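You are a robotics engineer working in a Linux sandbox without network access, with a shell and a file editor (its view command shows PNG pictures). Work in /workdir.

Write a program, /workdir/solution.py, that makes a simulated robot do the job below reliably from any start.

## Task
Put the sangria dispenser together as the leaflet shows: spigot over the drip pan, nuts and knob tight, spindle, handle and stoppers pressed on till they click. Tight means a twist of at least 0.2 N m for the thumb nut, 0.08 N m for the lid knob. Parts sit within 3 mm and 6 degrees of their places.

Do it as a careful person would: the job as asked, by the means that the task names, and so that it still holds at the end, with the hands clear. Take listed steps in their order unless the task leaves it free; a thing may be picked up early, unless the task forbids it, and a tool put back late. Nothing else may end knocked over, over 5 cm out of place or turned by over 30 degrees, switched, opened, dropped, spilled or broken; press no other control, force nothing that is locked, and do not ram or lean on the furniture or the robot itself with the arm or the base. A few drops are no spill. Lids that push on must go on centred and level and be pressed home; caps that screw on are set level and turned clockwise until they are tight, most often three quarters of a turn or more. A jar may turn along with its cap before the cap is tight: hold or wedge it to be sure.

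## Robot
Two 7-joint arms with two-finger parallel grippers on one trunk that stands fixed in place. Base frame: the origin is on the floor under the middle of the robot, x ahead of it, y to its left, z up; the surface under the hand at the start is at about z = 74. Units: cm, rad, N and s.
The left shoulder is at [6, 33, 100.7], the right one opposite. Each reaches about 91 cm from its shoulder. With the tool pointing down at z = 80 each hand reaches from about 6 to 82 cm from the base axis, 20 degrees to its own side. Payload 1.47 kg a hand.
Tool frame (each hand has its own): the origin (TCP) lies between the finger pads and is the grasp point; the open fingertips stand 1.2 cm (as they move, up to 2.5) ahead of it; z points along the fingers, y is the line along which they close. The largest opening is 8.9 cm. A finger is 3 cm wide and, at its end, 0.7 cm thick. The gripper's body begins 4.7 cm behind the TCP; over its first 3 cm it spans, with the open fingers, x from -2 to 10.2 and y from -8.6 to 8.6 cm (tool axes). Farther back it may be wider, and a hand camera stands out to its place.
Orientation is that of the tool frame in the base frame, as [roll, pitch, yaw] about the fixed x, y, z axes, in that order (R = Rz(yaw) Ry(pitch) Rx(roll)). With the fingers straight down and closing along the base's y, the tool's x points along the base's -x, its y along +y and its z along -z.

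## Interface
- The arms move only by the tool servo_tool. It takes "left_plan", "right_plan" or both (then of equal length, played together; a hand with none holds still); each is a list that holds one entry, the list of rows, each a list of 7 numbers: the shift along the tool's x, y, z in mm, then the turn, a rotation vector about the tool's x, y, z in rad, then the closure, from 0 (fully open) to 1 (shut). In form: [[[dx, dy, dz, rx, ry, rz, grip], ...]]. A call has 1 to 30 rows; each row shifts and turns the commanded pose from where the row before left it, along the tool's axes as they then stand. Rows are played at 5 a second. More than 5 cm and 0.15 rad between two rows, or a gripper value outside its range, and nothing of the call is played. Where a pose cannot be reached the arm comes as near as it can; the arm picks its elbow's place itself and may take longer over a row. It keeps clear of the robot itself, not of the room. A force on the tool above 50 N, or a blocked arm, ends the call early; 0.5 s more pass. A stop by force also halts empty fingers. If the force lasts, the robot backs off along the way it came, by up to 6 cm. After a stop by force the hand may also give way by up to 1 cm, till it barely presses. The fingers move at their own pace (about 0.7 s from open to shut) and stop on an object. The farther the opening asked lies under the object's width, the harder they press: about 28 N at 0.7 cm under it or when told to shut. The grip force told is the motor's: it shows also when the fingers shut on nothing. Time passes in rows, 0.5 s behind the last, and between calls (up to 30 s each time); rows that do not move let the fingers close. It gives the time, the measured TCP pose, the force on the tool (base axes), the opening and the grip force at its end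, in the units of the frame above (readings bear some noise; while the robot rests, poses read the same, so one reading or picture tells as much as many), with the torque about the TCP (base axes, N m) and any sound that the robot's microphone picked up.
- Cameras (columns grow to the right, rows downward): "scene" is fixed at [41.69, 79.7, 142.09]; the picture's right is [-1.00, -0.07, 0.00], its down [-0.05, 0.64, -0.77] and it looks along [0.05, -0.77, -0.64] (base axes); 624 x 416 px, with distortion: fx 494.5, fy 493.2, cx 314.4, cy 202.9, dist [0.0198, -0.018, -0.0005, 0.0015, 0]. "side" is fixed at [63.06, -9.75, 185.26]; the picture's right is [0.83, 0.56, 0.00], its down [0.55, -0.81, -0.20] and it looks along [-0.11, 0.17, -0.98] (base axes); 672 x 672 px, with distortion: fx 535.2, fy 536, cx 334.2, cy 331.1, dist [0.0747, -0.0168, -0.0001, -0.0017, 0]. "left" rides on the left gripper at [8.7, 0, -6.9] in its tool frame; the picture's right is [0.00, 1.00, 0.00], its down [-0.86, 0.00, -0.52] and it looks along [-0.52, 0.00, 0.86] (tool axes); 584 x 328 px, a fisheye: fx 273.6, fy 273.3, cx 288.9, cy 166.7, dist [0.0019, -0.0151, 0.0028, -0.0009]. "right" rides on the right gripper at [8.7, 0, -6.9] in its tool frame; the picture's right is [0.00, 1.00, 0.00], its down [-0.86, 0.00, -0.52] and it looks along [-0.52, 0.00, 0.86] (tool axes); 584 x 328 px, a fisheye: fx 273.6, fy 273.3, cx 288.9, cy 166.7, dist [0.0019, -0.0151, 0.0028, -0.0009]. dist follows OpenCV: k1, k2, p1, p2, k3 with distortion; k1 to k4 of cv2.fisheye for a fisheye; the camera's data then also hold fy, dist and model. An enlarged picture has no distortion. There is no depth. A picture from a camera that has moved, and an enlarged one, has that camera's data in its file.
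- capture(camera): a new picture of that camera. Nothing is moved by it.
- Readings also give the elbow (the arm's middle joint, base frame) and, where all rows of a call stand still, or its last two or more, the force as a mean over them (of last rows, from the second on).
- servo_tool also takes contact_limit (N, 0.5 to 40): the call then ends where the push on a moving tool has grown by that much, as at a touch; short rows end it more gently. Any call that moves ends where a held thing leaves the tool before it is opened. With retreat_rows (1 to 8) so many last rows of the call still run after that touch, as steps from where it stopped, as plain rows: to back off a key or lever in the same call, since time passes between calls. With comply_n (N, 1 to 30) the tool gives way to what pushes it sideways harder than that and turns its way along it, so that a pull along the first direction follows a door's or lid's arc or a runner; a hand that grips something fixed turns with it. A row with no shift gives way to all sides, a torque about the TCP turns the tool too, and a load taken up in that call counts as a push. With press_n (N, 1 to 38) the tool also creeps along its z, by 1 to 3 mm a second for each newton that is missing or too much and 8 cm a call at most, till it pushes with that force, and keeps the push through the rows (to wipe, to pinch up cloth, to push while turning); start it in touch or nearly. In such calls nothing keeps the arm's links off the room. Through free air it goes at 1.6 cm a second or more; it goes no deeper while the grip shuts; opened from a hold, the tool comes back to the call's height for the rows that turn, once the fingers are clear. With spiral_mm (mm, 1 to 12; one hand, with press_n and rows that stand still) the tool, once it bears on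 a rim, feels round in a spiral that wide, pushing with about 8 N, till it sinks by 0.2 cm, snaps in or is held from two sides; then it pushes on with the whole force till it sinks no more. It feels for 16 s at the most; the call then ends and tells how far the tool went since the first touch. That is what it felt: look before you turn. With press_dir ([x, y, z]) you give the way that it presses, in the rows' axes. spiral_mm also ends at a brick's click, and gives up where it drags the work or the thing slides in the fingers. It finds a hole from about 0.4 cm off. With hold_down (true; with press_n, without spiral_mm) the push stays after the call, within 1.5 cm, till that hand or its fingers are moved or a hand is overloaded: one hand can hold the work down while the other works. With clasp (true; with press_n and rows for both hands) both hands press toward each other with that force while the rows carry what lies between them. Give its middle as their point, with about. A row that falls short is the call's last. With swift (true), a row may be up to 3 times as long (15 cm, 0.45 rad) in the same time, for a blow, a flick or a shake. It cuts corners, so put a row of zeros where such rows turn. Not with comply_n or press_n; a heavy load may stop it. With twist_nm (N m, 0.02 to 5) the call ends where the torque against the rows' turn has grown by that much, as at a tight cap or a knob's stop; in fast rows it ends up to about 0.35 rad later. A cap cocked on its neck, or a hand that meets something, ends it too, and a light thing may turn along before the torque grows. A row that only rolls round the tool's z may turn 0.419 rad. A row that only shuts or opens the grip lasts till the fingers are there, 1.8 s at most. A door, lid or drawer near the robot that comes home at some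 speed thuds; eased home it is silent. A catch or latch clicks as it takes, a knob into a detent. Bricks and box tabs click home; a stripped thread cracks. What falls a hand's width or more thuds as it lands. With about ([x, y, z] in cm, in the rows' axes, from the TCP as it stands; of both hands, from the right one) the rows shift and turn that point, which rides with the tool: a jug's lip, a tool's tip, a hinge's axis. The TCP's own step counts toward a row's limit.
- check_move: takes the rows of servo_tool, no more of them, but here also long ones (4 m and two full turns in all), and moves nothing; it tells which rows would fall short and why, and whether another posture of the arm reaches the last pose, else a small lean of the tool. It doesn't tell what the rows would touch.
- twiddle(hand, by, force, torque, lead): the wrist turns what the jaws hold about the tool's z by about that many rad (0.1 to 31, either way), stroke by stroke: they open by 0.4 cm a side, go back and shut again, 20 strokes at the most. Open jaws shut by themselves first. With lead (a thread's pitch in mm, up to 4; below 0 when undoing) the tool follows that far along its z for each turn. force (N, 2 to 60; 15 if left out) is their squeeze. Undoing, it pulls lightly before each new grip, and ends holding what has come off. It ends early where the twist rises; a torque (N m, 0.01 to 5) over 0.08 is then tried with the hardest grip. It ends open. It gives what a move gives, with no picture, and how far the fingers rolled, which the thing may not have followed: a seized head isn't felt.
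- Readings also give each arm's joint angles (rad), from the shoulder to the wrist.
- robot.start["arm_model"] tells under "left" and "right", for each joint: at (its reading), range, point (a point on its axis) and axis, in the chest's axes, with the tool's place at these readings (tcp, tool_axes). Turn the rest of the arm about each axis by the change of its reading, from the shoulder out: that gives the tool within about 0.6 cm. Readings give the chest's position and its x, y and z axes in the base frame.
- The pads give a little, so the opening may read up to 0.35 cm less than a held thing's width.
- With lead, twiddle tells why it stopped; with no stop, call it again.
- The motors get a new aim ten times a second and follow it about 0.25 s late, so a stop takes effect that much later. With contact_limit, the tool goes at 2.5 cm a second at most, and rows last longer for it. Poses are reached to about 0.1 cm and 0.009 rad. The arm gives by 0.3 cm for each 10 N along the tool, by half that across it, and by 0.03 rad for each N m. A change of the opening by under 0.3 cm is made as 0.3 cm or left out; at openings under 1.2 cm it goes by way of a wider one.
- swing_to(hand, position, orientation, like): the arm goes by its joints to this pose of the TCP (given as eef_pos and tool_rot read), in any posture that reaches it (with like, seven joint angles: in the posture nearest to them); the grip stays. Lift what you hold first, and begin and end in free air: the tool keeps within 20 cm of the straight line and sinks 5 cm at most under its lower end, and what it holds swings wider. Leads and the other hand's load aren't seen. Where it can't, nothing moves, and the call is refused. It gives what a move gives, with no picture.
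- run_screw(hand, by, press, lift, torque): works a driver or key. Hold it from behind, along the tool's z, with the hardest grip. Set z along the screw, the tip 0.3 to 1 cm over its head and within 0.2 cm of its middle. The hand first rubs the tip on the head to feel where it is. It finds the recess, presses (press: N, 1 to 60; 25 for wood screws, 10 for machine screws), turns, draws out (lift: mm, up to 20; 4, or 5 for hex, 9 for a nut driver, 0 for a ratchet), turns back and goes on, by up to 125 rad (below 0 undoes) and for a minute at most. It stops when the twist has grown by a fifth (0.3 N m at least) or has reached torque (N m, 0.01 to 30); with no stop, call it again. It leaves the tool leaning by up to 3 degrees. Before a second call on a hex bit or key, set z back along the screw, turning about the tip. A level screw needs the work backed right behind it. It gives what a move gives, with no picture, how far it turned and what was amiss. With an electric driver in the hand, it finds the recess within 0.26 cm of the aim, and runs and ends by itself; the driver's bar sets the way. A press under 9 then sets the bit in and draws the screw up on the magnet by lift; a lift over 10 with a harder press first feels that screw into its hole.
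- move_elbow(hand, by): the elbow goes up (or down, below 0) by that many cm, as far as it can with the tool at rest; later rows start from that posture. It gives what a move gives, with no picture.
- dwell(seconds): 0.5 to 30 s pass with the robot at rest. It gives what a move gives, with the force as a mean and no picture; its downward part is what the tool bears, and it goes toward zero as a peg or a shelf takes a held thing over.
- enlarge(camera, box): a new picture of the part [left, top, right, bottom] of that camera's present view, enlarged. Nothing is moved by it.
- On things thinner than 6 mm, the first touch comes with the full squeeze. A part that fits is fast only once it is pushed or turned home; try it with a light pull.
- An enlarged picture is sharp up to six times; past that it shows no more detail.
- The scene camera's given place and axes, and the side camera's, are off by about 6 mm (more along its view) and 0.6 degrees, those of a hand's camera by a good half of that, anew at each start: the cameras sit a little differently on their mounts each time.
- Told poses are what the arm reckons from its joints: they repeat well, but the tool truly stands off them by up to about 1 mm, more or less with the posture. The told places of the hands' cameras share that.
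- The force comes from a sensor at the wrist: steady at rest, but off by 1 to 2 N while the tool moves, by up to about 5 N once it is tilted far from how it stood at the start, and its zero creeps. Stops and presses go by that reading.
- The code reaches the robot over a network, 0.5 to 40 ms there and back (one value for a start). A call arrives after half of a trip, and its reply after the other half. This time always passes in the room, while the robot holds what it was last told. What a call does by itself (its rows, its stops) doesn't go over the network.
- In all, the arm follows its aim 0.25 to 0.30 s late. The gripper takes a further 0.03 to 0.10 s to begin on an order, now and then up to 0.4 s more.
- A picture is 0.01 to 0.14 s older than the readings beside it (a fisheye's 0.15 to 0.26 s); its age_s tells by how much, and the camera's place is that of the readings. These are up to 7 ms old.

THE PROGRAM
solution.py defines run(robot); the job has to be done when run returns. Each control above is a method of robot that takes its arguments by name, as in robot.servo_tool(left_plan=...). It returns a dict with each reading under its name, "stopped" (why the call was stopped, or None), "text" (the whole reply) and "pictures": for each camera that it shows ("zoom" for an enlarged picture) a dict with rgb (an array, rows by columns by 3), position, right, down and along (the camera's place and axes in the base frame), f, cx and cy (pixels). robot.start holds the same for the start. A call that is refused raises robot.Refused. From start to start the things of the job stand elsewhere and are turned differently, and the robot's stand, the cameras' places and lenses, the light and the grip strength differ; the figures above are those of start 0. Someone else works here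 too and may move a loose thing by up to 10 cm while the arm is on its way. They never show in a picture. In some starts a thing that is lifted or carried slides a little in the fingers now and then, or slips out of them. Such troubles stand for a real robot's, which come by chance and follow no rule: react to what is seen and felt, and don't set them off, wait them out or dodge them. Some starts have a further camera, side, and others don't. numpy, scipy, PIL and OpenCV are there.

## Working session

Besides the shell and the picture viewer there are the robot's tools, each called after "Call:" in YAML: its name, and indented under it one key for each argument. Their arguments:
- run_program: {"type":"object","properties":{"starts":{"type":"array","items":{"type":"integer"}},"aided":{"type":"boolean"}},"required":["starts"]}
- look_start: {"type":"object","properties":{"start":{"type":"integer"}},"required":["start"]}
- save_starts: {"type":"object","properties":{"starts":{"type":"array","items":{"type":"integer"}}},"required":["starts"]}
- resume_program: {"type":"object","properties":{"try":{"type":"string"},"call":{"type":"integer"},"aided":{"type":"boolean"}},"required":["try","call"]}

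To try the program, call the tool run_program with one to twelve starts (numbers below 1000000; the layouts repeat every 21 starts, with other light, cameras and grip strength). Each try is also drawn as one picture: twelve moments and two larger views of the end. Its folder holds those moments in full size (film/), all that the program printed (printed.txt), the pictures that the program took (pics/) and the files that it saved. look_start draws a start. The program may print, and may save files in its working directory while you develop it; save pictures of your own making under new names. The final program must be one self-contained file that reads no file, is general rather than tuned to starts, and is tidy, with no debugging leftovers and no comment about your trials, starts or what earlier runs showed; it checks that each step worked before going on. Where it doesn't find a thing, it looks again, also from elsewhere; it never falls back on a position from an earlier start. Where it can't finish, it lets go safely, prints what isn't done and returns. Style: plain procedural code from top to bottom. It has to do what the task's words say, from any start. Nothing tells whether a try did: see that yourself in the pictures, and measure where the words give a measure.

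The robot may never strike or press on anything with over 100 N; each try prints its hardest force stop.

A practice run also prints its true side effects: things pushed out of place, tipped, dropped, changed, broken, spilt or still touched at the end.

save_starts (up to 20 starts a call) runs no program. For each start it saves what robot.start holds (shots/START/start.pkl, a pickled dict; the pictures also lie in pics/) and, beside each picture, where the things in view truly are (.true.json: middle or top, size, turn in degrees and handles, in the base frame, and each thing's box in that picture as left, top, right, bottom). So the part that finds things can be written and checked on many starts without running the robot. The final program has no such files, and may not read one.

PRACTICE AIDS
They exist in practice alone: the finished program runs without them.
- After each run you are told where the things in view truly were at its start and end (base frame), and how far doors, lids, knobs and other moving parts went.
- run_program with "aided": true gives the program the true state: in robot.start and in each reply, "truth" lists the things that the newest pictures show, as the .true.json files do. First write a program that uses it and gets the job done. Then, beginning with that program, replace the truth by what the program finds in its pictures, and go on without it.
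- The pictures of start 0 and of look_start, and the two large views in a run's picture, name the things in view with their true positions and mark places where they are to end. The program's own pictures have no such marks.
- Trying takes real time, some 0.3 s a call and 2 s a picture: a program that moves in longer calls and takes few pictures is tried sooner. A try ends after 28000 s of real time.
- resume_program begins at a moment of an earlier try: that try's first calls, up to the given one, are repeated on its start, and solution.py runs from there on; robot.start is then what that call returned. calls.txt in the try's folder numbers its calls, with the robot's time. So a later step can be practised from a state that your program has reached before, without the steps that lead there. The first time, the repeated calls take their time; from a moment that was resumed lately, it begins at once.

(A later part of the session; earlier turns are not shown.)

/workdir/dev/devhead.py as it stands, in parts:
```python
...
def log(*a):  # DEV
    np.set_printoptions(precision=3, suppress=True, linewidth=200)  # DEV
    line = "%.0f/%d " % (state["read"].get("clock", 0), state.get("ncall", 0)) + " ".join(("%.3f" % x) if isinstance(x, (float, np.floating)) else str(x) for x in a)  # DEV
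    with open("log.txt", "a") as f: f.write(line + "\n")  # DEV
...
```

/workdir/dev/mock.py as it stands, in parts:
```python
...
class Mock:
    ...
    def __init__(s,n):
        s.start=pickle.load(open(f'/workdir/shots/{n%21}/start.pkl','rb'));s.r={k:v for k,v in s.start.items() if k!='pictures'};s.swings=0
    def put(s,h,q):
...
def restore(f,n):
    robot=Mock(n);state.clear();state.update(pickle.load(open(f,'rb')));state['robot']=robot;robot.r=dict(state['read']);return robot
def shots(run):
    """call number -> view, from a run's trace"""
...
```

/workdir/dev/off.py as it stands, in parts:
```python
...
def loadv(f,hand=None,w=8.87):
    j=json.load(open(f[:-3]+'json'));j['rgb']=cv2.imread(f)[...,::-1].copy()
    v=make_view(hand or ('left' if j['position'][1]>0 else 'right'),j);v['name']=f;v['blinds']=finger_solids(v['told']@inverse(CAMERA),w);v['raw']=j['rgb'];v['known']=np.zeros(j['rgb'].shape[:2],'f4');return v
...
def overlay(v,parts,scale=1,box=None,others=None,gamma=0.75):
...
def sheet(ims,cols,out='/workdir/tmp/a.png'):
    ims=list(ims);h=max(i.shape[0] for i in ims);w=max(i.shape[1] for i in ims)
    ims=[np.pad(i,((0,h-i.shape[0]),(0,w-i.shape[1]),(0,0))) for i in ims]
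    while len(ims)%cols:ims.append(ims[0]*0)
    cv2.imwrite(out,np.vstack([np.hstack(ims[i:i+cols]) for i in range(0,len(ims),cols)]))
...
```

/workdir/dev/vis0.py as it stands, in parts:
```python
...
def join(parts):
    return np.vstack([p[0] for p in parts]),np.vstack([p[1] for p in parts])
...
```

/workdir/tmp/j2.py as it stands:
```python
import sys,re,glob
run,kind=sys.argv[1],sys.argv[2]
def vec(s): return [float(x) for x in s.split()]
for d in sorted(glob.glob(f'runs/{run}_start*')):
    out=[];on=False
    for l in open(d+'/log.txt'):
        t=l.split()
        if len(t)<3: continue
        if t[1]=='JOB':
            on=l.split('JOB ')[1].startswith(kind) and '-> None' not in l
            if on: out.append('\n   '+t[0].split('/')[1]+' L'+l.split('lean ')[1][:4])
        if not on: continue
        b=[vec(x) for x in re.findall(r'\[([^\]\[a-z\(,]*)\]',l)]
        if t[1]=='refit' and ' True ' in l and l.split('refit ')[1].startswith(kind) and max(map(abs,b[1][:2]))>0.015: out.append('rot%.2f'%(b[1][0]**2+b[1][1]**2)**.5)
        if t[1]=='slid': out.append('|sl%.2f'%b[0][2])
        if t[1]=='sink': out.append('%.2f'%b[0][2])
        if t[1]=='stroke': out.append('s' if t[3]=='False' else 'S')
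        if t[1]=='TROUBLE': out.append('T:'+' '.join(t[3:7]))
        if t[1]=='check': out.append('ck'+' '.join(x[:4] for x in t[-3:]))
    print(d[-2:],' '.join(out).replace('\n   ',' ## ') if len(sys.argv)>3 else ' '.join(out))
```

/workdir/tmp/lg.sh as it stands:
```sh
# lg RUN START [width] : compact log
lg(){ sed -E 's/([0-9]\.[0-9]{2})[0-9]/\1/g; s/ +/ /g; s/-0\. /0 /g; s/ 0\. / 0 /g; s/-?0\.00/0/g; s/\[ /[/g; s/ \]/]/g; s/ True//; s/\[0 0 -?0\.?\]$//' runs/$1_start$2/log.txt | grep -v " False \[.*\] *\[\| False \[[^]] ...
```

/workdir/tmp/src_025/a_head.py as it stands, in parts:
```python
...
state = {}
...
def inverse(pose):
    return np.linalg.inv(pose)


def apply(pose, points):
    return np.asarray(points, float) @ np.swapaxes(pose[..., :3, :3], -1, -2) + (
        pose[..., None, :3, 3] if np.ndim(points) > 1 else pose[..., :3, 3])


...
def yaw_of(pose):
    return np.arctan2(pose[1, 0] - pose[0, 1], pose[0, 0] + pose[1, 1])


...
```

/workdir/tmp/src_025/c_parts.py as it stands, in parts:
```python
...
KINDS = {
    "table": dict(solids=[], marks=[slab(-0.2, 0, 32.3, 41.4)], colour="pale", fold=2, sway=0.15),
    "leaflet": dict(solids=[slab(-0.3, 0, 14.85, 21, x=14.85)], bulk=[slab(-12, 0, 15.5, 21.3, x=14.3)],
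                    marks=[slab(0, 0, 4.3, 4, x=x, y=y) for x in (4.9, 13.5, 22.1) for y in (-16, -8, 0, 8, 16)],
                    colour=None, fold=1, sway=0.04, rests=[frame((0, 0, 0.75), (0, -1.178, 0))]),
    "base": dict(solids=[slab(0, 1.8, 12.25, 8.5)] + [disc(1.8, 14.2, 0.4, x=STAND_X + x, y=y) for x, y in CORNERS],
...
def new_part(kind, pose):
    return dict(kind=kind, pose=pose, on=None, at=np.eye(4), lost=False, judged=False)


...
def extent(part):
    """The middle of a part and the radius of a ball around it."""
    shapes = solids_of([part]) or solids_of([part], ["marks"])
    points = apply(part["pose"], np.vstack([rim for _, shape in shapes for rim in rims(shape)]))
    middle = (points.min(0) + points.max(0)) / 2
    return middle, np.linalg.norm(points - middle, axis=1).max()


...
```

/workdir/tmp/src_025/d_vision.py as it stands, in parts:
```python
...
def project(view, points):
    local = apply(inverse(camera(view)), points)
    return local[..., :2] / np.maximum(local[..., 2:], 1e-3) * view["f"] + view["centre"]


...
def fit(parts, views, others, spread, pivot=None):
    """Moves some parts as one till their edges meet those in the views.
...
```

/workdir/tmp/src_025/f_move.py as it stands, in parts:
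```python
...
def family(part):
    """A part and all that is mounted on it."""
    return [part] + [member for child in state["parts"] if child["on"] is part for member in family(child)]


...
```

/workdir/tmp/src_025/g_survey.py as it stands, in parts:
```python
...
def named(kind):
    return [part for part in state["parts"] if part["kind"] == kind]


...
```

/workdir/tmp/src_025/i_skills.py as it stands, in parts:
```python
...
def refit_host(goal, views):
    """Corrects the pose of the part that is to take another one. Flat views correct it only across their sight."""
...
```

```bash
cd /workdir; . tmp/lg.sh; lg 025 45 260 | grep -v "match\|found" | awk '/STEP 12/{p=1} /STEP 15/{exit} p' | cut -c1-200 | head -90
```

```text
1111/701 STEP 12 jar cpu 114 17:09:41
1111/701 JOB jar -> base left cost 0.44 tilt 0 lean 0 [60.38 26.36 74.] [44.55 5.44 85.9]
1118/707 refit jar 0.57 [0 0.02 0] 
1124/710 take jar left False 0.47 0.60 [-0.01 -0.01 0.05]
1130/716 refit jar 0.62 [0.02 0.06 -0.01] 
1130/716 slid [-0.01 0.07 -0.10] sight [-0.47 -0.17 -0.86]
1130/717 refit base 0.59 [0.02 -0.07 0] 
[0.03 0 -0.01]
1140/726 refit base 0.64 [0.03 0 0] 
1140/726 refit jar 0.58 [0 0 -0.05] [0. 0 0.02]
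1140/726 check jar 0.58 -0.05 0.02
1140/726 STEP 13 spindle cpu 118 17:10:41
1140/726 JOB spindle -> jar right cost 2.15 tilt 0 lean 0.15 [56.26 -26.43 74.72] [55.11 5.64 88.5]
1150/733 refit jar 0.52 [-0.11 -0.04 0] [0 0. -0.01]
1156/738 refit spindle 0.66 [0.02 0.04 0] [0 0. 0]
1164/744 take spindle right False 2.38 2.40 [-0.05 -0.04 0]
1174/749 refit spindle 0.63 [-0.05 -0.11 0.09] 
1174/749 refit spindle 0.71 [0 0.02 0.01] [-0.01 -0.01 0]
1174/749 slid [-0.10 -0.06 0.13] sight [-0.50 0.80 0.31]
[0.02 0.05 1.53][0.07 -0.12 1.95][-0.01 0.09 1.57][0.20 -0.32 2.07][-0.11 0.25 2.00][0.17 0.04 1.98][-0.13 -0.09 1.99][0.27 -0.40 2.08][-0.22 0.48 2.08][0.13 -0.01 1.98][-0.02 -0.24 2.07]
1226/800 refit spindle 0.69 [-0.01 0.06 0.04] 
1226/800 slid [0.01 0.01 -0.02] sight [-0.48 0.80 0.33]
1226/801 refit jar 0.32 [0.04 0.02 0] 
[0 0 1.50][0.03 -0.13 1.92][-0.09 0.09 1.95][0.15 -0.28 2.05][-0.08 0.23 2.05][0.13 0.06 1.96][-0.01 -0.04 1.53][0.26 -0.35 2.05][-0.18 0.40 2.07][0.23 -0.03 2.06][-0.03 -0.24 1.94]
1274/846 refit spindle 0.70 [-0.01 0.02 0.03] 
1274/846 slid [0 0 0] sight [-0.48 0.80 0.33]
1274/847 refit jar 0.32 [-0.09 -0.05 0] 
[0.03 -0.01 1.54][0.07 -0.14 1.49][-0.11 0.18 2.08][0.21 -0.27 1.96][-0.14 0.24 2.06][0.11 0.06 2.03][-0.18 -0.01 2.06][0.25 -0.42 2.07][-0.21 0.42 2.07][0.15 -0.07 1.85][0.04 -0.21 1.50]
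1320/888 TROUBLE the spindle does not go into its place
1320/888 swing refused right [0.20 0.75 0.08 1.32 1.05 1.58 1.02] [0.06 -0.04 0 1.90 0.11 1.38 -2.51]
1331/893 refit spindle 0.61 [-0.14 -0.10 0.03] [0 0. -0.]
1331/893 slid [-0.09 -0.11 -0.02] sight [0.44 -0.31 -0.83]
[0.04 0.01 -0.11]
1347/907 search spindle 0 [([56.3, -26.3, 74.7], np.float64(0.2), 0.37, 0.67), ([56.8, -26.4, 74.0], np.float64(1.0), 0.27, 0.33), ([58.8, -27.1, 74.0], np.float64(1.0), 0.27, 0.38), ([56.6, -27.4, 74
1359/916 confirm spindle [56.23 -26.33 74.72] [0.79 -0.56 0.24]
1359/916 JOB spindle -> jar right cost 2.10 tilt 0 lean 0.15 [56.23 -26.33 74.72] [54.95 5.44 88.5]
1369/922 refit jar 0.50 [0.05 0 0] [0 0 -0.02]
1375/927 refit spindle 0.67 [0.05 0.04 0] [0 0 -0.01]
1382/932 take spindle right False 2.38 2.40 [-0.01 0.02 -0.01]
1391/937 refit spindle 0.62 [-0.14 0.03 0.06] 
1391/937 slid [-0.10 -0.06 0.02] sight [-0.49 0.81 0.31]
1391/938 refit jar 0.34 [-0.01 0 0] [0 0. -0.]
[0.01 -0.02 1.42][0.07 -0.12 1.66][-0.06 0.17 2.05][0.15 -0.23 1.97][-0.17 0.34 2.05][0.16 0.01 1.93][-0.01 -0.10 1.42][0.31 -0.49 2.02][-0.26 0.42 2.04][0.28 0.01 2.03][-0.07 -0.22 1.39]
1444/987 refit spindle 0.63 [0.02 0.06 0.05] 
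1444/987 slid [0.03 0.02 0] sight [-0.47 0.82 0.31]
1444/988 refit jar 0.30 [-0.08 -0.04 0] 
[0.03 -0.06 1.41][0.06 -0.11 1.42][-0.03 0.08 1.93][0.14 -0.26 1.41][-0.13 0.34 2.03][0.13 0.09 2.06][-0.05 -0.15 1.94][0.23 -0.38 1.94][-0.22 0.41 2.05][0.3 -0.09 1.99][-0.06 -0.26 1.91]
1492/1032 refit spindle 0.61 [-0.05 0.03 0] 
1492/1032 slid [-0.01 0 -0.04] sight [-0.47 0.82 0.31]
1492/1033 refit jar 0.38 [-0.01 0 0] [0 0. -0.]
[0.04 -0.04 1.92][0.08 -0.16 1.40][-0.03 0.12 2.00][0.15 -0.26 1.37][-0.14 0.23 1.99][0.18 0.07 2.00][-0.05 -0.05 1.96][0.27 -0.42 2.00][-0.22 0.43 1.99][0.26 -0.07 1.92][-0.05 -0.21 1.67]
1541/1077 TROUBLE the spindle does not go into its place
1541/1077 swing refused right [0.20 0.71 0.07 1.38 1.06 1.54 1.00] [0.06 -0.03 0 1.89 0.12 1.40 -2.52]
1552/1082 refit spindle 0.59 [-0.04 -0.15 -0.02] [0 0. -0.]
1552/1082 slid [-0.06 -0.09 0.01] sight [0.43 -0.30 -0.84]
[0 0 0]
1570/1099 search spindle 0 [([56.2, -26.4, 74.7], np.float64(0.2), 0.35, 0.66), ([58.7, -27.1, 74.0], np.float64(1.0), 0.27, 0.37), ([56.3, -26.6, 74.0], np.float64(1.0), 0.26, 0.33), ([57.5, -25.9, 7
1582/1108 confirm spindle [56.21 -26.37 74.72] [0.77 -0.57 0.24]
1582/1108 JOB spindle -> jar right cost 2.17 tilt 0 lean 0.15 [56.21 -26.37 74.72] [54.89 5.08 88.5]
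1591/1114 refit jar 0.51 [0.06 0.06 0] [0 0 -0.03]
1596/1119 refit spindle 0.68 [0.02 0 0] [0 0. -0.]
1602/1122 take spindle right False 2.38 2.40 [-0.01 -0.03 -0.01]
1612/1127 refit spindle 0.62 [-0.10 0.01 0.03] 
1612/1127 slid [-0.08 -0.04 0] sight [-0.47 0.82 0.31]
1612/1128 refit jar 0.31 [0 0 0] 
[-0.01 0 1.36][0.11 -0.15 1.97][-0.01 0.11 1.9][0.15 -0.32 2.07][-0.12 0.31 2.06][0.15 0.11 1.95][-0.14 -0.06 1.91][0.26 -0.38 2.05][-0.25 0.43 2.05][0.19 -0.03 1.99][0 -0.24 1.37]
1663/1174 refit spindle 0.62 [-0.02 0.05 0.01] 
1663/1174 slid [0.01 0 0.01] sight [-0.44 0.83 0.31]
1663/1175 refit jar 0.35 [-0.09 -0.04 0] 
[0.08 -0.07 1.42][0.10 -0.15 1.38][0.01 0.11 2.00][0.12 -0.26 1.98][-0.14 0.30 2.06][0.12 0.06 1.93][-0.12 -0.03 1.92][0.17 -0.43 2.06][-0.21 0.46 2.09][0.32 -0.08 2.06][-0.06 -0.2 1.94]
1715/1225 refit spindle 0.63 [-0.06 0.06 -0.01] 
1715/1225 slid [-0.02 0 -0.06] sight [-0.44 0.83 0.31]
[0 0.01 1.35][0.14 -0.16 1.86][-0.01 0.13 1.93][0.14 -0.22 1.90][-0.19 0.26 2.01][0.18 0.05 1.89][-0.08 -0.13 1.66][0.21 -0.37 2.01][-0.17 0.43 2.00][0.17 -0.03 1.92][0 -0.29 1.34]
1766/1272 TROUBLE the spindle does not go into its place
1766/1272 swing refused right [0.20 0.68 0.07 1.43 1.07 1.51 1.00] [0.06 -0.04 0 1.89 0.12 1.40 -2.52]
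1777/1277 refit spindle 0.59 [-0.08 -0.17 -0.01] [0. 0 0.]
1777/1277 slid [-0.08 -0.14 0.1] sight [0.43 -0.30 -0.84]
[0.05 -0.02 0.08]
1795/1294 search spindle 0 [([56.2, -26.4, 74.7], np.float64(0.2), 0.35, 0.65), ([58.7, -27.2, 74.0], np.float64(1.0), 0.28, 0.4), ([56.4, -27.9, 74.7], np.float64(0.2), 0.27, 0.36), ([57.3, -26.0, 74
1807/1303 confirm spindle [56.19 -26.40 74.72] [0.77 -0.58 0.24]
1807/1303 JOB spindle -> jar right cost 2.20 tilt 0 lean 0.15 [56.19 -26.40 74.72] [54.86 4.76 88.5]
1816/1309 refit jar 0.55 [0.06 0.04 0] [0 0 -0.03]
1822/1314 refit spindle 0.67 [0.02 0.04 0] [0 0. 0]
1828/1317 take spindle right False 2.38 2.40 [0 0 0.01]
1837/1322 refit spindle 0.61 [-0.11 -0.02 0.09] 
1837/1322 slid [-0.10 -0.05 0.12] sight [-0.44 0.83 0.32]
1837/1323 refit jar 0.33 [-0.01 0 0] [0 0. -0.]
[-0.01 0 1.54][0.05 -0.09 2.02][-0.11 0.07 1.80][0.12 -0.23 2.09][-0.09 0.22 1.97][0.06 0.05 1.98][-0.17 -0.03 1.95][0.26 -0.46 2.10][-0.15 0.44 2.12][0.24 -0.07 2.13][-0.02 -0.15 2.03]
1885/1369 refit spindle 0.63 [0 0.05 -0.04] 
1885/1369 slid [0.02 0.01 -0.11] sight [-0.41 0.85 0.31]
```

```bash
cd /workdir; for k in spindle handle grate; do echo $k; python tmp/j2.py 025 $k 1 | cut -c1-330; done; grep -h " take " runs/025_start*/log.txt | grep -c . ; grep " caught\| take pan" runs/025_start*/log.txt | sed 's/runs.025_start//; s/.log.txt:[0-9]*//; s/  */ /g' | cut -c1-80
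```

```text
spindle
41  ## 659 L0.60 |sl-0.35 0.32 ck0.69 0.20 0.00
42  ## 730 L0.75 rot0.04 |sl-0.06 2.26 2.25 2.25 2.25 2.26 2.25 2.25 2.25 2.23 2.27 2.23 |sl-0.03 2.22 2.22 2.20 2.21 2.23 2.23 2.21 2.22 2.24 2.23 2.22 |sl-0.03 2.21 2.22 2.19 2.20 2.21 2.21 2.22 2.19 2.20 2.22 2.18 T:spindle does not go |sl-0.21 0.07  ## 925 L0.75 |sl0.06 2.13 2.10 2.12 2.14 2.12 2.14 2.06 2.13 2.13 0.59 ck0.5
43  ## 1371 L0.60 |sl-0.54 0.73 ck0.67 0.18 0.00
44 
45  ## 726 L0.15 rot0.02 |sl0.14 1.53 1.96 1.57 2.07 2.01 1.98 1.99 2.08 2.08 1.98 2.07 |sl-0.02 1.50 1.92 1.95 2.05 2.05 1.96 1.53 2.05 2.07 2.06 1.94 |sl0.00 1.54 1.49 2.08 1.97 2.06 2.04 2.06 2.07 2.08 1.85 1.50 T:spindle does not go |sl-0.03 -0.12  ## 916 L0.15 |sl0.03 1.43 1.67 2.06 1.97 2.05 1.94 1.43 2.02 2.04 2.04 1.40 |
46  ## 810 L0.75 rot0.03 |sl-0.02 1.17 ck0.62 0.29 0.00
47  ## 671 L0.75 |sl0.07 2.07 2.08 2.09 2.08 2.07 2.08 2.10 2.07 2.08 2.01 2.09 |sl-0.01 2.07 2.08 2.07 2.07 2.07 2.07 2.07 2.07 2.07 1.97 2.07 |sl-0.01 2.06 2.04 2.04 2.06 2.06 2.04 2.02 2.06 2.05 0.42 ck0.53 0.31 0.00
48  ## 683 L0.60 |sl-0.64 0.15 ck0.66 0.30 0.00
49  ## 706 L0.75 |sl0.08 0.48 ck0.67 0.23 0.00
50  ## 615 L0.60 |sl-0.15 0.47 ck0.64 0.30 0.00
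handle
41  ## 707 L0.75 |sl0.09 1.02 0.45 ck0.67 0.52 0.00
42  ## 1012 L0.75 |sl0.02 1.28 1.13 1.29 1.28 1.28 0.55 ck0.60 0.40 0.00
43  ## 1421 L0.75 rot0.03 |sl0.03 1.25 1.31 1.11 1.13 1.30 1.31 1.30 1.25 1.31 1.21 1.30 |sl0.00 0.54 ck0.48 0.40 0.00
44 
45  ## 1563 L0.75 |sl-0.29 0.82 0.27 ck0.57 0.42 0.00
46  ## 853 L0.90 |sl-0.20 0.40 ck0.59 0.42 0.00
47  ## 854 L0.60 rot0.06 |sl-0.66 -0.11 ck0.54 0.29 0.00
48  ## 729 L0.45 rot0.02 |sl-0.41 0.23 ck0.45 0.47 0.00
49  ## 751 L0.30 |sl0.07 0.96 0.41 ck0.65 0.36 0.00
50  ## 666 L0.75 |sl0.36 0.96 0.83 0.66 0.65 0.86 0.83 0.86 0.73 0.85 0.73 0.85 |sl0.38 0.51 ck0.62 0.49 0.00
grate
41  ## 557 L0.00 |sl0.01 1.23 0.43 ck0.89 0.00 0.00
42  ## 579 L0.00 |sl0.07 1.28 1.29 1.30 1.27 1.28 1.27 1.30 1.29 1.28 1.26 1.28 |sl0.03 0.45 ck0.94 0.11 0.00
43  ## 1171 L0.00 |sl0.21 1.44 1.42 1.42 1.43 1.43 0.52 ck0.94 -0.0 0.00
44 
45  ## 518 L0.00 T:fingers missed the grate  ## 557 L0.00 |sl-0.12 1.06 0.26 ck0.79 -0.0 0.01
46  ## 530 L0.00 |sl0.05 1.25 1.23 1.24 1.24 1.23 1.23 1.25 1.26 1.24 1.24 1.26 |sl-0.07 1.15 1.21 1.19 1.16 1.18 1.20 1.18 1.17 1.16 1.17 1.16 |sl-0.03 1.13 1.16 1.13 1.15 1.13 1.15 1.10 1.17 1.16 1.14 1.15 T:grate does not go |sl0.11 0.06  ## 710 L0.00 |sl0.09 0.44 ck0.94 -0.0 0.00
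47  ## 574 L0.08 |sl0.01 0.40 ck0.86 0.01 0.00
48  ## 547 L0.00 |sl0.01 1.19 0.44 ck0.84 0.04 0.00
49  ## 606 L0.00 |sl0.01 1.22 0.38 ck0.94 -0.0 0.01
50  ## 504 L0.00 |sl0.10 1.29 0.47 ck0.85 -0.0 0.00
254
41/191 caught [ 0.023 0.035 -0.936]
41/195 caught [-0.016 0.195 -0.956]
41/199 caught [ 0.042 -0.055 -0.936]
41/203 caught [ 0.044 0.255 -0.956]
41/206 caught [-0.008 -0.155 -0.936]
41/604 take pan left False 3.93 3.850 [ 0.026 0.064 -0.106]
42/669 take pan left False 3.92 3.850 [-0.044 -0.007 -0.096]
43/1227 caught [ 0.125 -0.116 -0.696]
43/1230 caught [ 0.023 0.081 -0.626]
43/1233 caught [ 0.111 -0.074 -0.676]
43/1237 caught [ 0.057 0.177 -0.696]
43/1241 caught [ 0.071 -0.28 -0.766]
43/1244 caught [ 0.073 0.286 -0.786]
43/1247 caught [ 0.124 -0.399 -0.766]
43/1247 take pan right False 4.75 3.850 [ 0.124 -0.399 -0.766]
43/1280 take pan right False 3.91 3.850 [ 0.027 0.031 -0.086]
44/75 take pan right False 5.6 5.600 [-0.003 0.056 -0.066]
45/606 caught [-0.022 0.04 -0.606]
45/610 caught [-0.019 0.208 -0.696]
45/613 caught [ 0.041 -0.149 -0.616]
45/615 caught [ 0.057 0.309 -0.686]
45/618 caught [-0.088 -0.285 -0.716]
45/622 caught [ 0.013 0.271 -0.716]
45/625 caught [ 0.092 -0.282 -0.706]
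45/625 take pan left False 4.72 3.850 [ 0.092 -0.282 -0.706]
45/664 caught [ 0.046 0.059 -0.586]
45/668 caught [ 0.075 0.176 -0.686]
45/673 take pan left False 3.94 3.850 [ 0.077 -0.163 -0.056]
46/753 take pan right False 3.91 3.850 [ 0.025 0.021 -0.076]
47/616 take pan right False 3.92 3.850 [-0.095 0.017 -0.106]
48/591 take pan left False 3.92 3.850 [ 0.093 0.012 -0.116]
49/650 caught [ 0.014 0.006 -0.646]
49/653 take pan left False 3.92 3.850 [ 0.02 0.064 -0.106]
50/552 caught [ 0.003 0.018 -0.616]
50/556 caught [ 0.127 0.083 -0.696]
50/560 take pan left False 3.92 3.850 [ 0.011 -0.076 -0.066]
```

```bash
cd /workdir; . tmp/lg.sh; lg 025 47 400 | grep -v "match\|found" | awk '/STEP 13/{p=1} /STEP 14/{exit} p' | cut -c1-260;  lg 025 42 400 | grep -v "match\|found" | awk '/STEP 13/{p=1} /STEP 14/{exit} p' | cut -c1-220
```

```text
1069/671 STEP 13 spindle cpu 117 17:08:01
1069/671 JOB spindle -> jar right cost 1.28 tilt 0 lean 0.75 [66. -12.60 74.72] [37.73 -13.28 88.5]
1079/679 refit jar 0.52 [0.02 -0.07 0] [0 0. 0]
1085/684 refit spindle 0.64 [0.01 0.01 0] 
1091/687 take spindle right False 2.32 2.40 [-0.05 0 -0.03]
1103/693 refit spindle 0.59 [0.23 -0.17 0.01] 
1103/693 slid [0.02 0.01 0.07] sight [0.73 -0.63 -0.22]
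1103/694 refit jar 0.47 [0.41 -0.26 0] 
[0.03 0 2.06][-0.14 0.09 2.08][0.20 -0.1 2.09][-0.07 -0.12 2.08][0.04 0.12 2.07][-0.25 0.01 2.07][0 0.21 2.10][0.02 -0.21 2.07][0.25 0 2.07][-0.24 0.26 2.00][0.22 -0.14 2.08]
1147/738 refit spindle 0.60 [0.23 -0.16 -0.04] 
1147/738 slid [0.03 0.01 -0.01] sight [0.73 -0.64 -0.22]
1147/739 refit jar 0.47 [0.01 -0.01 0] 
[-0.01 -0.04 2.06][-0.14 0.09 2.07][0.09 -0.17 2.06][-0.12 -0.14 2.07][0.09 0.19 2.06][-0.15 0 2.06][-0.02 0.25 2.06][0.08 -0.25 2.06][0.23 0.06 2.06][-0.29 0.21 1.96][0.30 -0.23 2.06]
1196/788 refit spindle 0.54 [0.08 -0.02 0] 
1196/788 slid [0.02 0.01 -0.01] sight [0.73 -0.63 -0.22]
1196/789 refit jar 0.46 [-0.15 0.02 0] 
[0.03 -0.05 2.05][-0.12 0.09 2.03][0.11 -0.05 2.03][-0.13 -0.07 2.05][0.06 0.21 2.05][-0.18 0.03 2.03][-0.04 0.26 2.01][0.01 -0.24 2.05][0.28 0 2.04][-0.24 0.26 0.41]
1247/840 refit jar 0.48 [-0.14 0.08 0] 
1247/840 refit spindle 0.53 [0 0 0.31] 
1247/840 check spindle 0.53 0.31 0
1273/851 press spindle [0.04 0.01 0.21] [0.1 -0.8 0] 1 0
1118/730 STEP 13 spindle cpu 111 17:10:04
1118/730 JOB spindle -> jar right cost 1.20 tilt 0 lean 0.75 [52.80 -14.76 74.72] [46.10 0.7 88.5]
1126/737 refit jar 0.59 [0.04 -0.26 0] 
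1132/742 refit spindle 0.62 [-0.04 0.1 0] [0. 0 0]
1138/745 take spindle right False 2.37 2.40 [0.01 0 0]
1147/751 refit spindle 0.55 [0.37 -0.25 -0.28] 
1147/751 refit spindle 0.68 [-0.09 0.06 0.03] [0.03 0 0]
1147/751 slid [0 -0.03 -0.06] sight [0.69 -0.66 -0.26]
1147/752 refit jar 0.55 [0.43 -0.22 0] 
[0.01 0.02 2.26][-0.10 0.16 2.25][0.10 -0.14 2.25][-0.09 -0.05 2.24][0.09 0.09 2.26][-0.2 -0.02 2.24][0 0.21 2.24][0.03 -0.20 2.25][0.20 -0.04 2.22][-0.2 0.24 2.26][0.27 -0.20 2.23]
1188/795 refit spindle 0.70 [0.30 -0.26 -0.10] 
1188/795 slid [0.02 0 -0.02] sight [0.69 -0.67 -0.23]
1188/796 refit jar 0.53 [0 -0.07 0] 
[0.01 0.01 2.22][-0.07 0.08 2.22][0.14 -0.12 2.20][-0.04 -0.11 2.21][0.16 0.18 2.22][-0.20 0.02 2.23][0.05 0.19 2.21][0.02 -0.23 2.22][0.22 0.03 2.24][-0.20 0.25 2.22][0.17 -0.23 2.21]
1237/847 refit spindle 0.69 [0.28 -0.26 -0.1] 
1237/847 slid [0 -0.02 -0.02] sight [0.69 -0.67 -0.23]
1237/848 refit jar 0.54 [0 0 0] 
[-0.06 -0.05 2.20][-0.14 0.12 2.22][0.12 -0.06 2.18][-0.16 -0.14 2.20][0.17 0.16 2.20][-0.19 0 2.20][-0.01 0.26 2.21][0.01 -0.17 2.18][0.23 0.05 2.20][-0.18 0.21 2.21][0.18 -0.22 2.18]
1281/893 TROUBLE the spindle does not go into its place
1287/898 refit spindle 0.60 [0.1 -0.02 -0.34] 
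1287/898 slid [0.06 -0.02 -0.20] sight [0.01 0 -1.]
[0.03 0.02 0.07]
1306/915 search spindle 0 [([52.8, -14.6, 74.7], np.float64(0.2), 0.49, 0.76), ([52.2, -15.5, 74.0], np.float64(1.0), 0.36, 0.48), ([51.7, -17.5, 74.7], np.float64(0.2), 0.31, 0.47), ([52.0, -16.5, 74.0], np.float64(1.0)
1321/925 confirm spindle [52.8 -14.59 74.72] [-0.51 -0.82 0.24]
1321/925 JOB spindle -> jar right cost 1.20 tilt 0 lean 0.75 [52.8 -14.59 74.72] [46.57 0.21 88.5]
1328/931 refit jar 0.60 [-0.45 0.36 0] 
1334/936 refit spindle 0.65 [0.03 0.03 0] 
1341/941 take spindle right False 2.37 2.40 [-0.03 0 0.07]
1351/947 refit spindle 0.65 [0.24 -0.23 -0.06] 
1351/947 slid [0 -0.02 0.06] sight [0.69 -0.67 -0.25]
1351/948 refit jar 0.53 [0.28 -0.27 0] [0. 0 0]
[0.02 0.04 2.13][-0.11 0.13 2.09][0.07 -0.05 2.12][-0.17 -0.06 2.13][0.14 0.13 2.11][-0.23 0 2.13][-0.02 0.29 2.06][-0.06 -0.25 2.12][0.26 0.04 2.12][-0.26 0.27 0.59]
1399/997 refit jar 0.50 [-0.03 0.04 0] 
1399/997 refit spindle 0.56 [0 0 0.29] 
1399/997 check spindle 0.56 0.29 0
1426/1009 press spindle [-0.04 -0.07 0.16] [-0.4 -0.1 1.1] 1 0
```

```bash
cd /workdir; cat > tmp/j3.py <<'E'
import re,glob,numpy as np
def vec(s): return [float(x) for x in s.split()]
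M=[];R={}
for d in sorted(glob.glob('runs/02[135]_start*')):
    mounts={};hand=None;kind=None;prev=None
    for l in open(d+'/log.txt'):
        t=l.split()
        if len(t)<3: continue
        b=[vec(x) for x in re.findall(r'\[([^\]\[a-z\(,]*)\]',l)]
        if t[1]=='calib' and len(b)==2: mounts[t[2]]=b[1];M.append(b[1])
        if t[1]=='take': hand='left' if ' left ' in l else 'right';kind=l.split('take ')[1].split(' '+hand)[0];acc=np.zeros(3)
        if t[1]=='refit' and kind and l.split('refit ')[1].startswith(kind) and ' True ' in l: acc+=b[0]
        if t[1]=='slid' and kind and hand in mounts:
            R.setdefault(kind,[]).append((np.dot(acc,b[1]),mounts[hand][2]));kind=None
M=np.array(M);print(len(M),M.mean(0).round(4),M.std(0).round(4))
for k,v in R.items():
    v=np.array(v);print(k,len(v),'range bias median %.2f sd %.2f'%(np.median(v[:,0]),1.48*np.median(abs(v[:,0]-np.median(v[:,0])))),'corr with mount z %.2f'%np.corrcoef(v.T)[0,1], 'slope %.2f'%np.polyfit(v[:,1],v[:,0],1)[0])
E
python tmp/j3.py
```

```text
Traceback (most recent call last):
  File "/workdir/tmp/j3.py", line 9, in <module>
    b=[vec(x) for x in re.findall(r'\[([^\]\[a-z\(,]*)\]',l)]
       ~~~^^^
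  File "/workdir/tmp/j3.py", line 2, in vec
    def vec(s): return [float(x) for x in s.split()]
                        ~~~~~^^^
ValueError: could not convert string to float: ':2'
```

```bash
cd /workdir; sed -i "s/\[^\\\\\]\\\\\[a-z\\\\(,\]/[^\\\\]\\\\[a-z\\\\(,:]/" tmp/j3.py; grep findall tmp/j3.py; python tmp/j3.py
```

```text
        b=[vec(x) for x in re.findall(r'\[([^\]\[a-z\(,:]*)\]',l)]
60 [-0.051  -0.04   -0.0851 -0.0002  0.0005  0.0002] [0.2004 0.1818 0.4281 0.0033 0.004  0.004 ]
handle 29 range bias median 0.28 sd 0.23 corr with mount z 0.04 slope 0.02
leg 117 range bias median 0.20 sd 0.09 corr with mount z 0.02 slope 0.01
nut 150 range bias median 0.23 sd 0.11 corr with mount z -0.18 slope -0.07
spindle 40 range bias median 0.25 sd 0.19 corr with mount z -0.03 slope -0.02
shelf 27 range bias median -0.01 sd 0.08 corr with mount z 0.10 slope 0.04
grate 29 range bias median 0.10 sd 0.10 corr with mount z -0.19 slope -0.04
pan 29 range bias median 0.18 sd 0.24 corr with mount z 0.19 slope 0.11
jar 20 range bias median -0.09 sd 0.11 corr with mount z 0.31 slope 0.09
ice tube 23 range bias median 0.10 sd 0.08 corr with mount z -0.45 slope -0.09
basket 26 range bias median 0.19 sd 0.06 corr with mount z -0.38 slope -0.12
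blue stopper 22 range bias median 0.06 sd 0.08 corr with mount z -0.17 slope -0.05
red stopper 20 range bias median 0.06 sd 0.07 corr with mount z -0.07 slope -0.02
lid 37 range bias median 0.05 sd 0.05 corr with mount z -0.02 slope -0.00
knob 22 range bias median 0.13 sd 0.12 corr with mount z -0.14 slope -0.04
```

```bash
cd /workdir; export OMP_NUM_THREADS=1 OPENBLAS_NUM_THREADS=1; cat > tmp/q7.py <<'E'
exec(open('dev/mock.py').read())
KINDS['spigot']=dict(solids=KINDS['jar']['solids'],colour=None,fold=0)
ims=[]
for n in (41,42,43,46,47,48,49,50):
    run=f'runs/025_start{n}';sh=shots(run);L=open(run+'/log.txt').read().split('\n');o=[]
    for step,kind in ((13,'spindle'),(14,'handle')):
        restore(run+f'/s{step}.pkl',n);i=[k for k,l in enumerate(L) if f'STEP {step} ' in l][0]
        c=[int(l.split()[0].split('/')[1]) for l in L[i:] if 'refit jar' in l][0]
        views=[loadv(*sh[k]) for k in sorted(k for k in sh if k<=c)[-2:]]
        jar=named('jar')[0];refit_host(state['steps'][step],views)
        sp=new_part('spigot',jar['pose']);p,q=fit([sp],views,[named('spindle')[0]],[.3,.3,.4,0,0,0]);o.append(f"spigot {q:.2f} {(inverse(jar['pose'])@p)[:3,3].round(2)}")
        if step==14:
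            s=named('spindle')[0];p2,q=fit([s],views,[jar],[.3,.3,.4,0,0,0]);o.append(f"spindle {q:.2f} {(inverse(s['pose'])@p2)[:3,3].round(2)}")
        if n in (42,47):
            for v in views:
                m=project(v,apply(jar['pose'],[[10.5,0,4.4]]))[0].astype(int);h=110;m=np.clip(m,h,583-h)
                ims.append(overlay(v,family(jar),1.35,[m[0]-h,m[1]-h,m[0]+h,m[1]+h]))
    print(n,' | '.join(o))
sheet(ims,4)
E
python tmp/q7.py
```

```text
Traceback (most recent call last):
  File "/workdir/tmp/q7.py", line 7, in <module>
    restore(run+f'/s{step}.pkl',n);i=[k for k,l in enumerate(L) if f'STEP {step} ' in l][0]
    ~~~~~~~^^^^^^^^^^^^^^^^^^^^^^^
  File "<string>", line 22, in restore
  File "<string>", line 10, in __init__
FileNotFoundError: [Errno 2] No such file or directory: '/workdir/shots/20/start.pkl'
```

View /workdir/tmp/a.png

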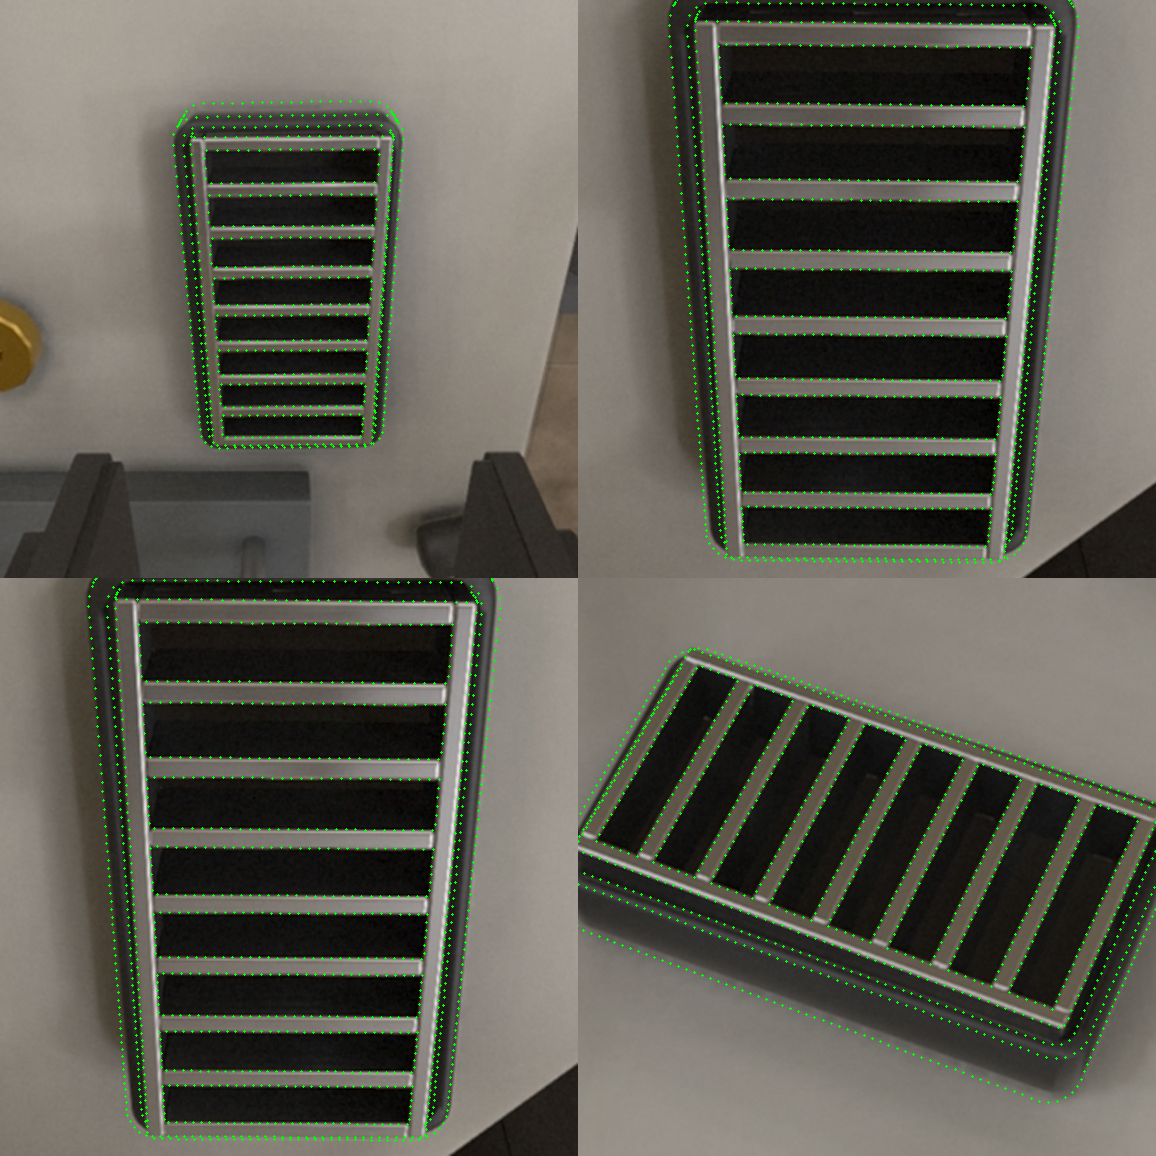

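```bash
cd /workdir; export OMP_NUM_THREADS=1 OPENBLAS_NUM_THREADS=1; sed -i "s|shots/{n%21}/start.pkl|shots/{n%21%20}/start.pkl|" dev/mock.py; python tmp/q7.py && python -c "
from PIL import Image; im=Image.open('tmp/a.png'); print(im.size)"
```

```text
41 spigot 0.69 [ 0.   -0.03  0.09] | spigot 0.67 [0.   0.   0.01] | spindle 0.68 [-0.05 -0.01  0.31]
42 spigot 0.64 [ 0.    0.   -0.01] | spigot 0.69 [0.07 0.07 0.19] | spindle 0.70 [0.11 0.13 0.22]
43 spigot 0.63 [-0.02 -0.04  0.09] | spigot 0.78 [-0.    0.01  0.03] | spindle 0.72 [-0.02 -0.01  0.24]
46 spigot 0.70 [0.   0.02 0.11] | spigot 0.73 [-0.    0.01 -0.  ] | spindle 0.75 [-0.   -0.02  0.19]
47 spigot 0.58 [0.02 0.01 0.11] | spigot 0.65 [-0.   -0.01 -0.03] | spindle 0.63 [ 0.04 -0.05  0.02]
48 spigot 0.59 [ 0.07  0.05 -0.17] | spigot 0.67 [0.   0.01 0.11] | spindle 0.68 [-0.04 -0.    0.15]
49 spigot 0.68 [-0.   -0.01  0.06] | spigot 0.81 [-0.    0.01  0.1 ] | spindle 0.71 [ 0.01 -0.07  0.2 ]
50 spigot 0.66 [-0.01 -0.    0.04] | spigot 0.83 [-0.    0.02  0.13] | spindle 0.71 [-0.   -0.01  0.26]
(1188, 594)
```

View /workdir/tmp/a.png

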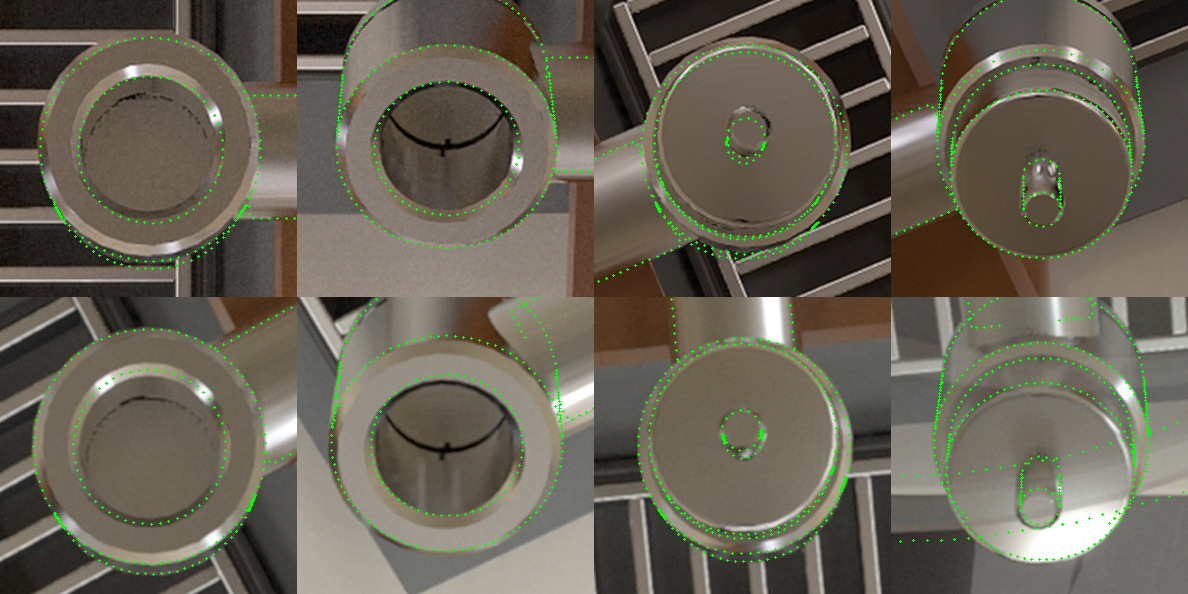

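```bash
cd /workdir; . tmp/lg.sh; for n in 42 46 43 45; do lg 025 $n 400 | grep -v "match\|found" | awk '/STEP 10/{p=1} /STEP 11/{exit} p' | cut -c1-215 | grep -v "STEP\|search"; echo; done
```

```text
928/579 JOB grate -> pan right cost 0.97 tilt 0 lean 0 [51.71 -26.34 74.] [34.62 -13.49 74.4]
934/585 confirm pan [34.52 -13.68 74.] [0 0 1.]
938/589 refit grate 0.86 [0.07 0.05 0] 
945/592 take grate right False 4.8 4.80 [0 -0.06 -0.01]
950/597 refit grate 0.84 [0.07 -0.01 0.06] 
950/597 slid [0.10 0 0.06] sight [0.03 -0.66 -0.74]
950/598 refit pan 0.66 [0.06 -0.08 0] [0 0 0.01]
[0.03 0.02 1.27][0 0.17 1.28][0.01 -0.12 1.29][-0.11 -0.01 1.26][0.23 -0.06 1.27][-0.16 0.13 1.26][0.16 0.18 1.29][-0.08 -0.16 1.28][0.22 -0.09 1.27][-0.04 0.36 1.25][0.07 -0.27 1.27]
997/642 refit grate 0.86 [-0.02 0 0] 
997/642 slid [-0.01 0 0.02] sight [0.04 -0.66 -0.74]
997/643 refit pan 0.71 [0.03 -0.01 0] [0 0. 0]
[0.02 0.05 0.45]
1013/657 refit pan 0.67 [-0.02 0.07 0] [0 0. 0]
1013/657 refit grate 0.94 [0.01 0 0.11] [0. 0 0]
1013/657 check grate 0.94 0.11 0

869/530 JOB grate -> pan right cost 1.00 tilt 0 lean 0 [35.23 -5.1 74.] [62.33 -24.60 74.4]
876/536 confirm pan [62.32 -24.61 74.] [0 0 1.]
882/541 refit grate 0.81 [0.06 -0.16 0] 
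891/547 take grate right False 4.81 4.80 [0 -0.01 0]
900/552 refit grate 0.84 [0.05 0.11 0.02] [0 0. -0.]
900/552 slid [0.03 0.09 0.04] sight [-0.63 0.24 -0.73]
900/553 refit pan 0.58 [-0.02 0.26 0] [0 0 -0.04]
[-0.03 0 1.24][0.12 -0.07 1.22][-0.12 0.03 1.23][0.03 0.19 1.23][-0.09 -0.11 1.22][0.26 0.05 1.22][0.07 -0.24 1.24][-0.04 0.26 1.25][-0.18 -0.05 1.23][0.27 -0.11 1.23][-0.29 0.18 1.25]
950/596 refit grate 0.84 [0.03 0.01 -0.01] [0 0. -0.]
950/596 slid [0.01 0.01 -0.07] sight [-0.61 0.27 -0.73]
950/597 refit pan 0.58 [0.15 0.01 0] 
[0.05 0 1.14][0.15 -0.09 1.20][-0.09 0.10 1.18][0.13 0.17 1.15][0.05 -0.13 1.18][0.27 0.17 1.20][0.17 -0.21 1.18][-0.09 0.20 1.17][-0.21 -0.06 1.16][0.32 -0.17 1.17][-0.25 0.18 1.16]
1005/644 refit grate 0.83 [0.02 -0.01 0.05] 
1005/644 slid [-0.01 -0.03 -0.03] sight [-0.62 0.27 -0.73]
1005/645 refit pan 0.59 [0.08 0 0] 
[0.02 -0.01 1.13][0.18 -0.03 1.16][-0.15 0.07 1.13][0.08 0.17 1.15][-0.01 -0.12 1.13][0.21 0.10 1.15][0.10 -0.23 1.10][-0.07 0.21 1.17][-0.22 -0.08 1.16][0.29 -0.08 1.14][-0.25 0.13 1.15]
1052/682 TROUBLE the grate does not go into its place
1060/686 refit grate 0.80 [0.13 0.04 0.06] 
1060/686 slid [0.16 0.02 0.11] sight [0.12 -0.66 -0.73]
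[-0.03 0.07 0.05]
1087/710 confirm grate [35.23 -5.13 74.] [0 0 1.]
1087/710 JOB grate -> pan right cost 1.00 tilt 0 lean 0 [35.23 -5.13 74.] [62.53 -24.34 74.4]
1096/716 confirm pan [62.69 -24.51 74.] [0 0 1.]
1101/721 refit grate 0.81 [-0.03 -0.07 0] 
1110/726 take grate right False 4.81 4.80 [0.02 0.04 -0.01]
1118/731 refit grate 0.84 [0.03 0.11 0.01] [0 0. -0.]
1118/731 slid [0.05 0.13 0.09] sight [-0.62 0.26 -0.73]
1118/732 refit pan 0.61 [-0.20 0.11 0] 
[0.06 -0.04 0.43]
1135/746 refit pan 0.77 [0.19 -0.05 0] 
1135/746 refit grate 0.94 [-0.1 -0.02 -0.06] 
1135/746 check grate 0.94 -0.06 0

1878/1171 JOB grate -> pan left cost 1.04 tilt 0 lean 0 [55.46 -11.29 74.] [44.52 -11.72 74.4]
1884/1177 confirm pan [44.62 -11.88 74.] [0 0 1.]
1888/1181 refit grate 0.82 [0.13 0 0] 
1895/1184 take grate left False 4.79 4.80 [0 -0.01 -0.07]
1902/1189 refit grate 0.89 [0.11 0.07 -0.05] [0 0. -0.]
1902/1189 slid [0.27 0 0.20] sight [0.06 0.66 -0.74]
1902/1190 refit pan 0.73 [0.04 0.13 0] 
[0 -0.05 1.43][-0.01 -0.15 1.41][0.03 0.13 1.41][0.14 -0.03 1.42][-0.12 0.02 1.42][0.14 -0.28 0.51]
1935/1218 refit pan 0.69 [-0.01 -0.21 0] 
1935/1218 refit grate 0.94 [-0.05 -0.06 -0.05] 
1935/1218 check grate 0.94 -0.05 0

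866/518 JOB grate -> pan left cost 0.82 tilt 0 lean 0 [45.33 -18.80 74.] [34.87 -19.05 74.4]
878/527 confirm pan [34.77 -19.25 74.] [0 0 1.]
884/531 refit grate 0.72 [0 -0.01 0] 
891/535 take grate left False 0.0 4.80 [-0.01 0.05 -0.01]
894/537 TROUBLE the fingers missed the grate
918/557 confirm grate [45.18 -10.16 74.] [0. 0 1.]
918/557 JOB grate -> pan left cost 0.93 tilt 0 lean 0 [45.18 -10.16 74.] [34.77 -19.25 74.4]
932/565 confirm pan [34.91 -19.32 74.] [0 0 1.]
938/569 refit grate 0.70 [0.05 -0.04 0] 
944/572 take grate left False 4.8 4.80 [-0.04 -0.01 0.02]
950/577 refit grate 0.82 [-0.02 0.10 -0.17] 
950/577 slid [-0.04 0.02 -0.11] sight [0.18 0.66 -0.72]
950/578 refit pan 0.66 [0 0.20 0] 
[0.03 -0.05 1.06][-0.06 -0.19 0.26]
971/597 refit pan 0.67 [0.02 -0.20 0] 
971/597 refit grate 0.79 [-0.04 0 -0.07] [0 -0.01 0]
971/597 check grate 0.79 -0.07 0.01
```

```bash
cd /workdir; export OMP_NUM_THREADS=1 OPENBLAS_NUM_THREADS=1; cat dev/off.py | sed -n 1,40p | grep -A14 "def overlay"; cat > tmp/q8.py <<'E'
exec(open('dev/mock.py').read())
ims=[]
for n,c,xy in ((46,536,(62.3,-24.6)),(42,585,(34.5,-13.6))):
    run=f'runs/025_start{n}';sh=shots(run);restore(run+'/s10.pkl',n)
    views=[loadv(*sh[k]) for k in sorted(k for k in sh if k<=c)[-2:]]
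    pan=named('pan')[0];p,q=fit([pan],views,[],[.3,.3,0,0,0,.05]);pan['pose']=p;print(q,p[:2,3],yaw_of(p))
    for v in views:
        v['rgb']=255*(v['rgb']/255)**0.55
        m=project(v,extent(pan)[0][None])[0].astype(int);h=230;m=np.clip(m,h,583-h)
        ims.append(overlay(v,[pan],1.3,[m[0]-h,m[1]-h,m[0]+h,m[1]+h]))
sheet(ims,2)
E
python tmp/q8.py
```

```text
def overlay(v,parts,scale=1,box=None,others=None,gamma=0.75):
    im=(255*(v['raw'][...,::-1]/255.)**gamma).astype(np.uint8);o=np.zeros(2)
    if box is not None: im=im[box[1]:box[3],box[0]:box[2]];o=np.array(box[:2])
    im=cv2.resize(im,None,fx=scale,fy=scale,interpolation=cv2.INTER_CUBIC if scale>1 else cv2.INTER_AREA)
    for p in parts:
        X,_=shown_edges([p],v,[q for q in (parts if others is None else others) if q is not p])
        if len(X):
            for u in (project(v,X)-o+0.5)*scale-0.5: cv2.circle(im,tuple(np.round(u).astype(int).tolist()),1 if scale>=1 else 0,(0,255,0),-1)
    return im
def sheet(ims,cols,out='/workdir/tmp/a.png'):
    ims=list(ims);h=max(i.shape[0] for i in ims);w=max(i.shape[1] for i in ims)
    ims=[np.pad(i,((0,h-i.shape[0]),(0,w-i.shape[1]),(0,0))) for i in ims]
    while len(ims)%cols:ims.append(ims[0]*0)
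    cv2.imwrite(out,np.vstack([np.hstack(ims[i:i+cols]) for i in range(0,len(ims),cols)]))
def yawof(T): return np.arctan2(T[1,0],T[0,0])
0.6869046580407102 [ 62.322 -24.616] 1.196138504615504
0.6964764821078165 [ 34.523 -13.684] 0.04957539697107799
```

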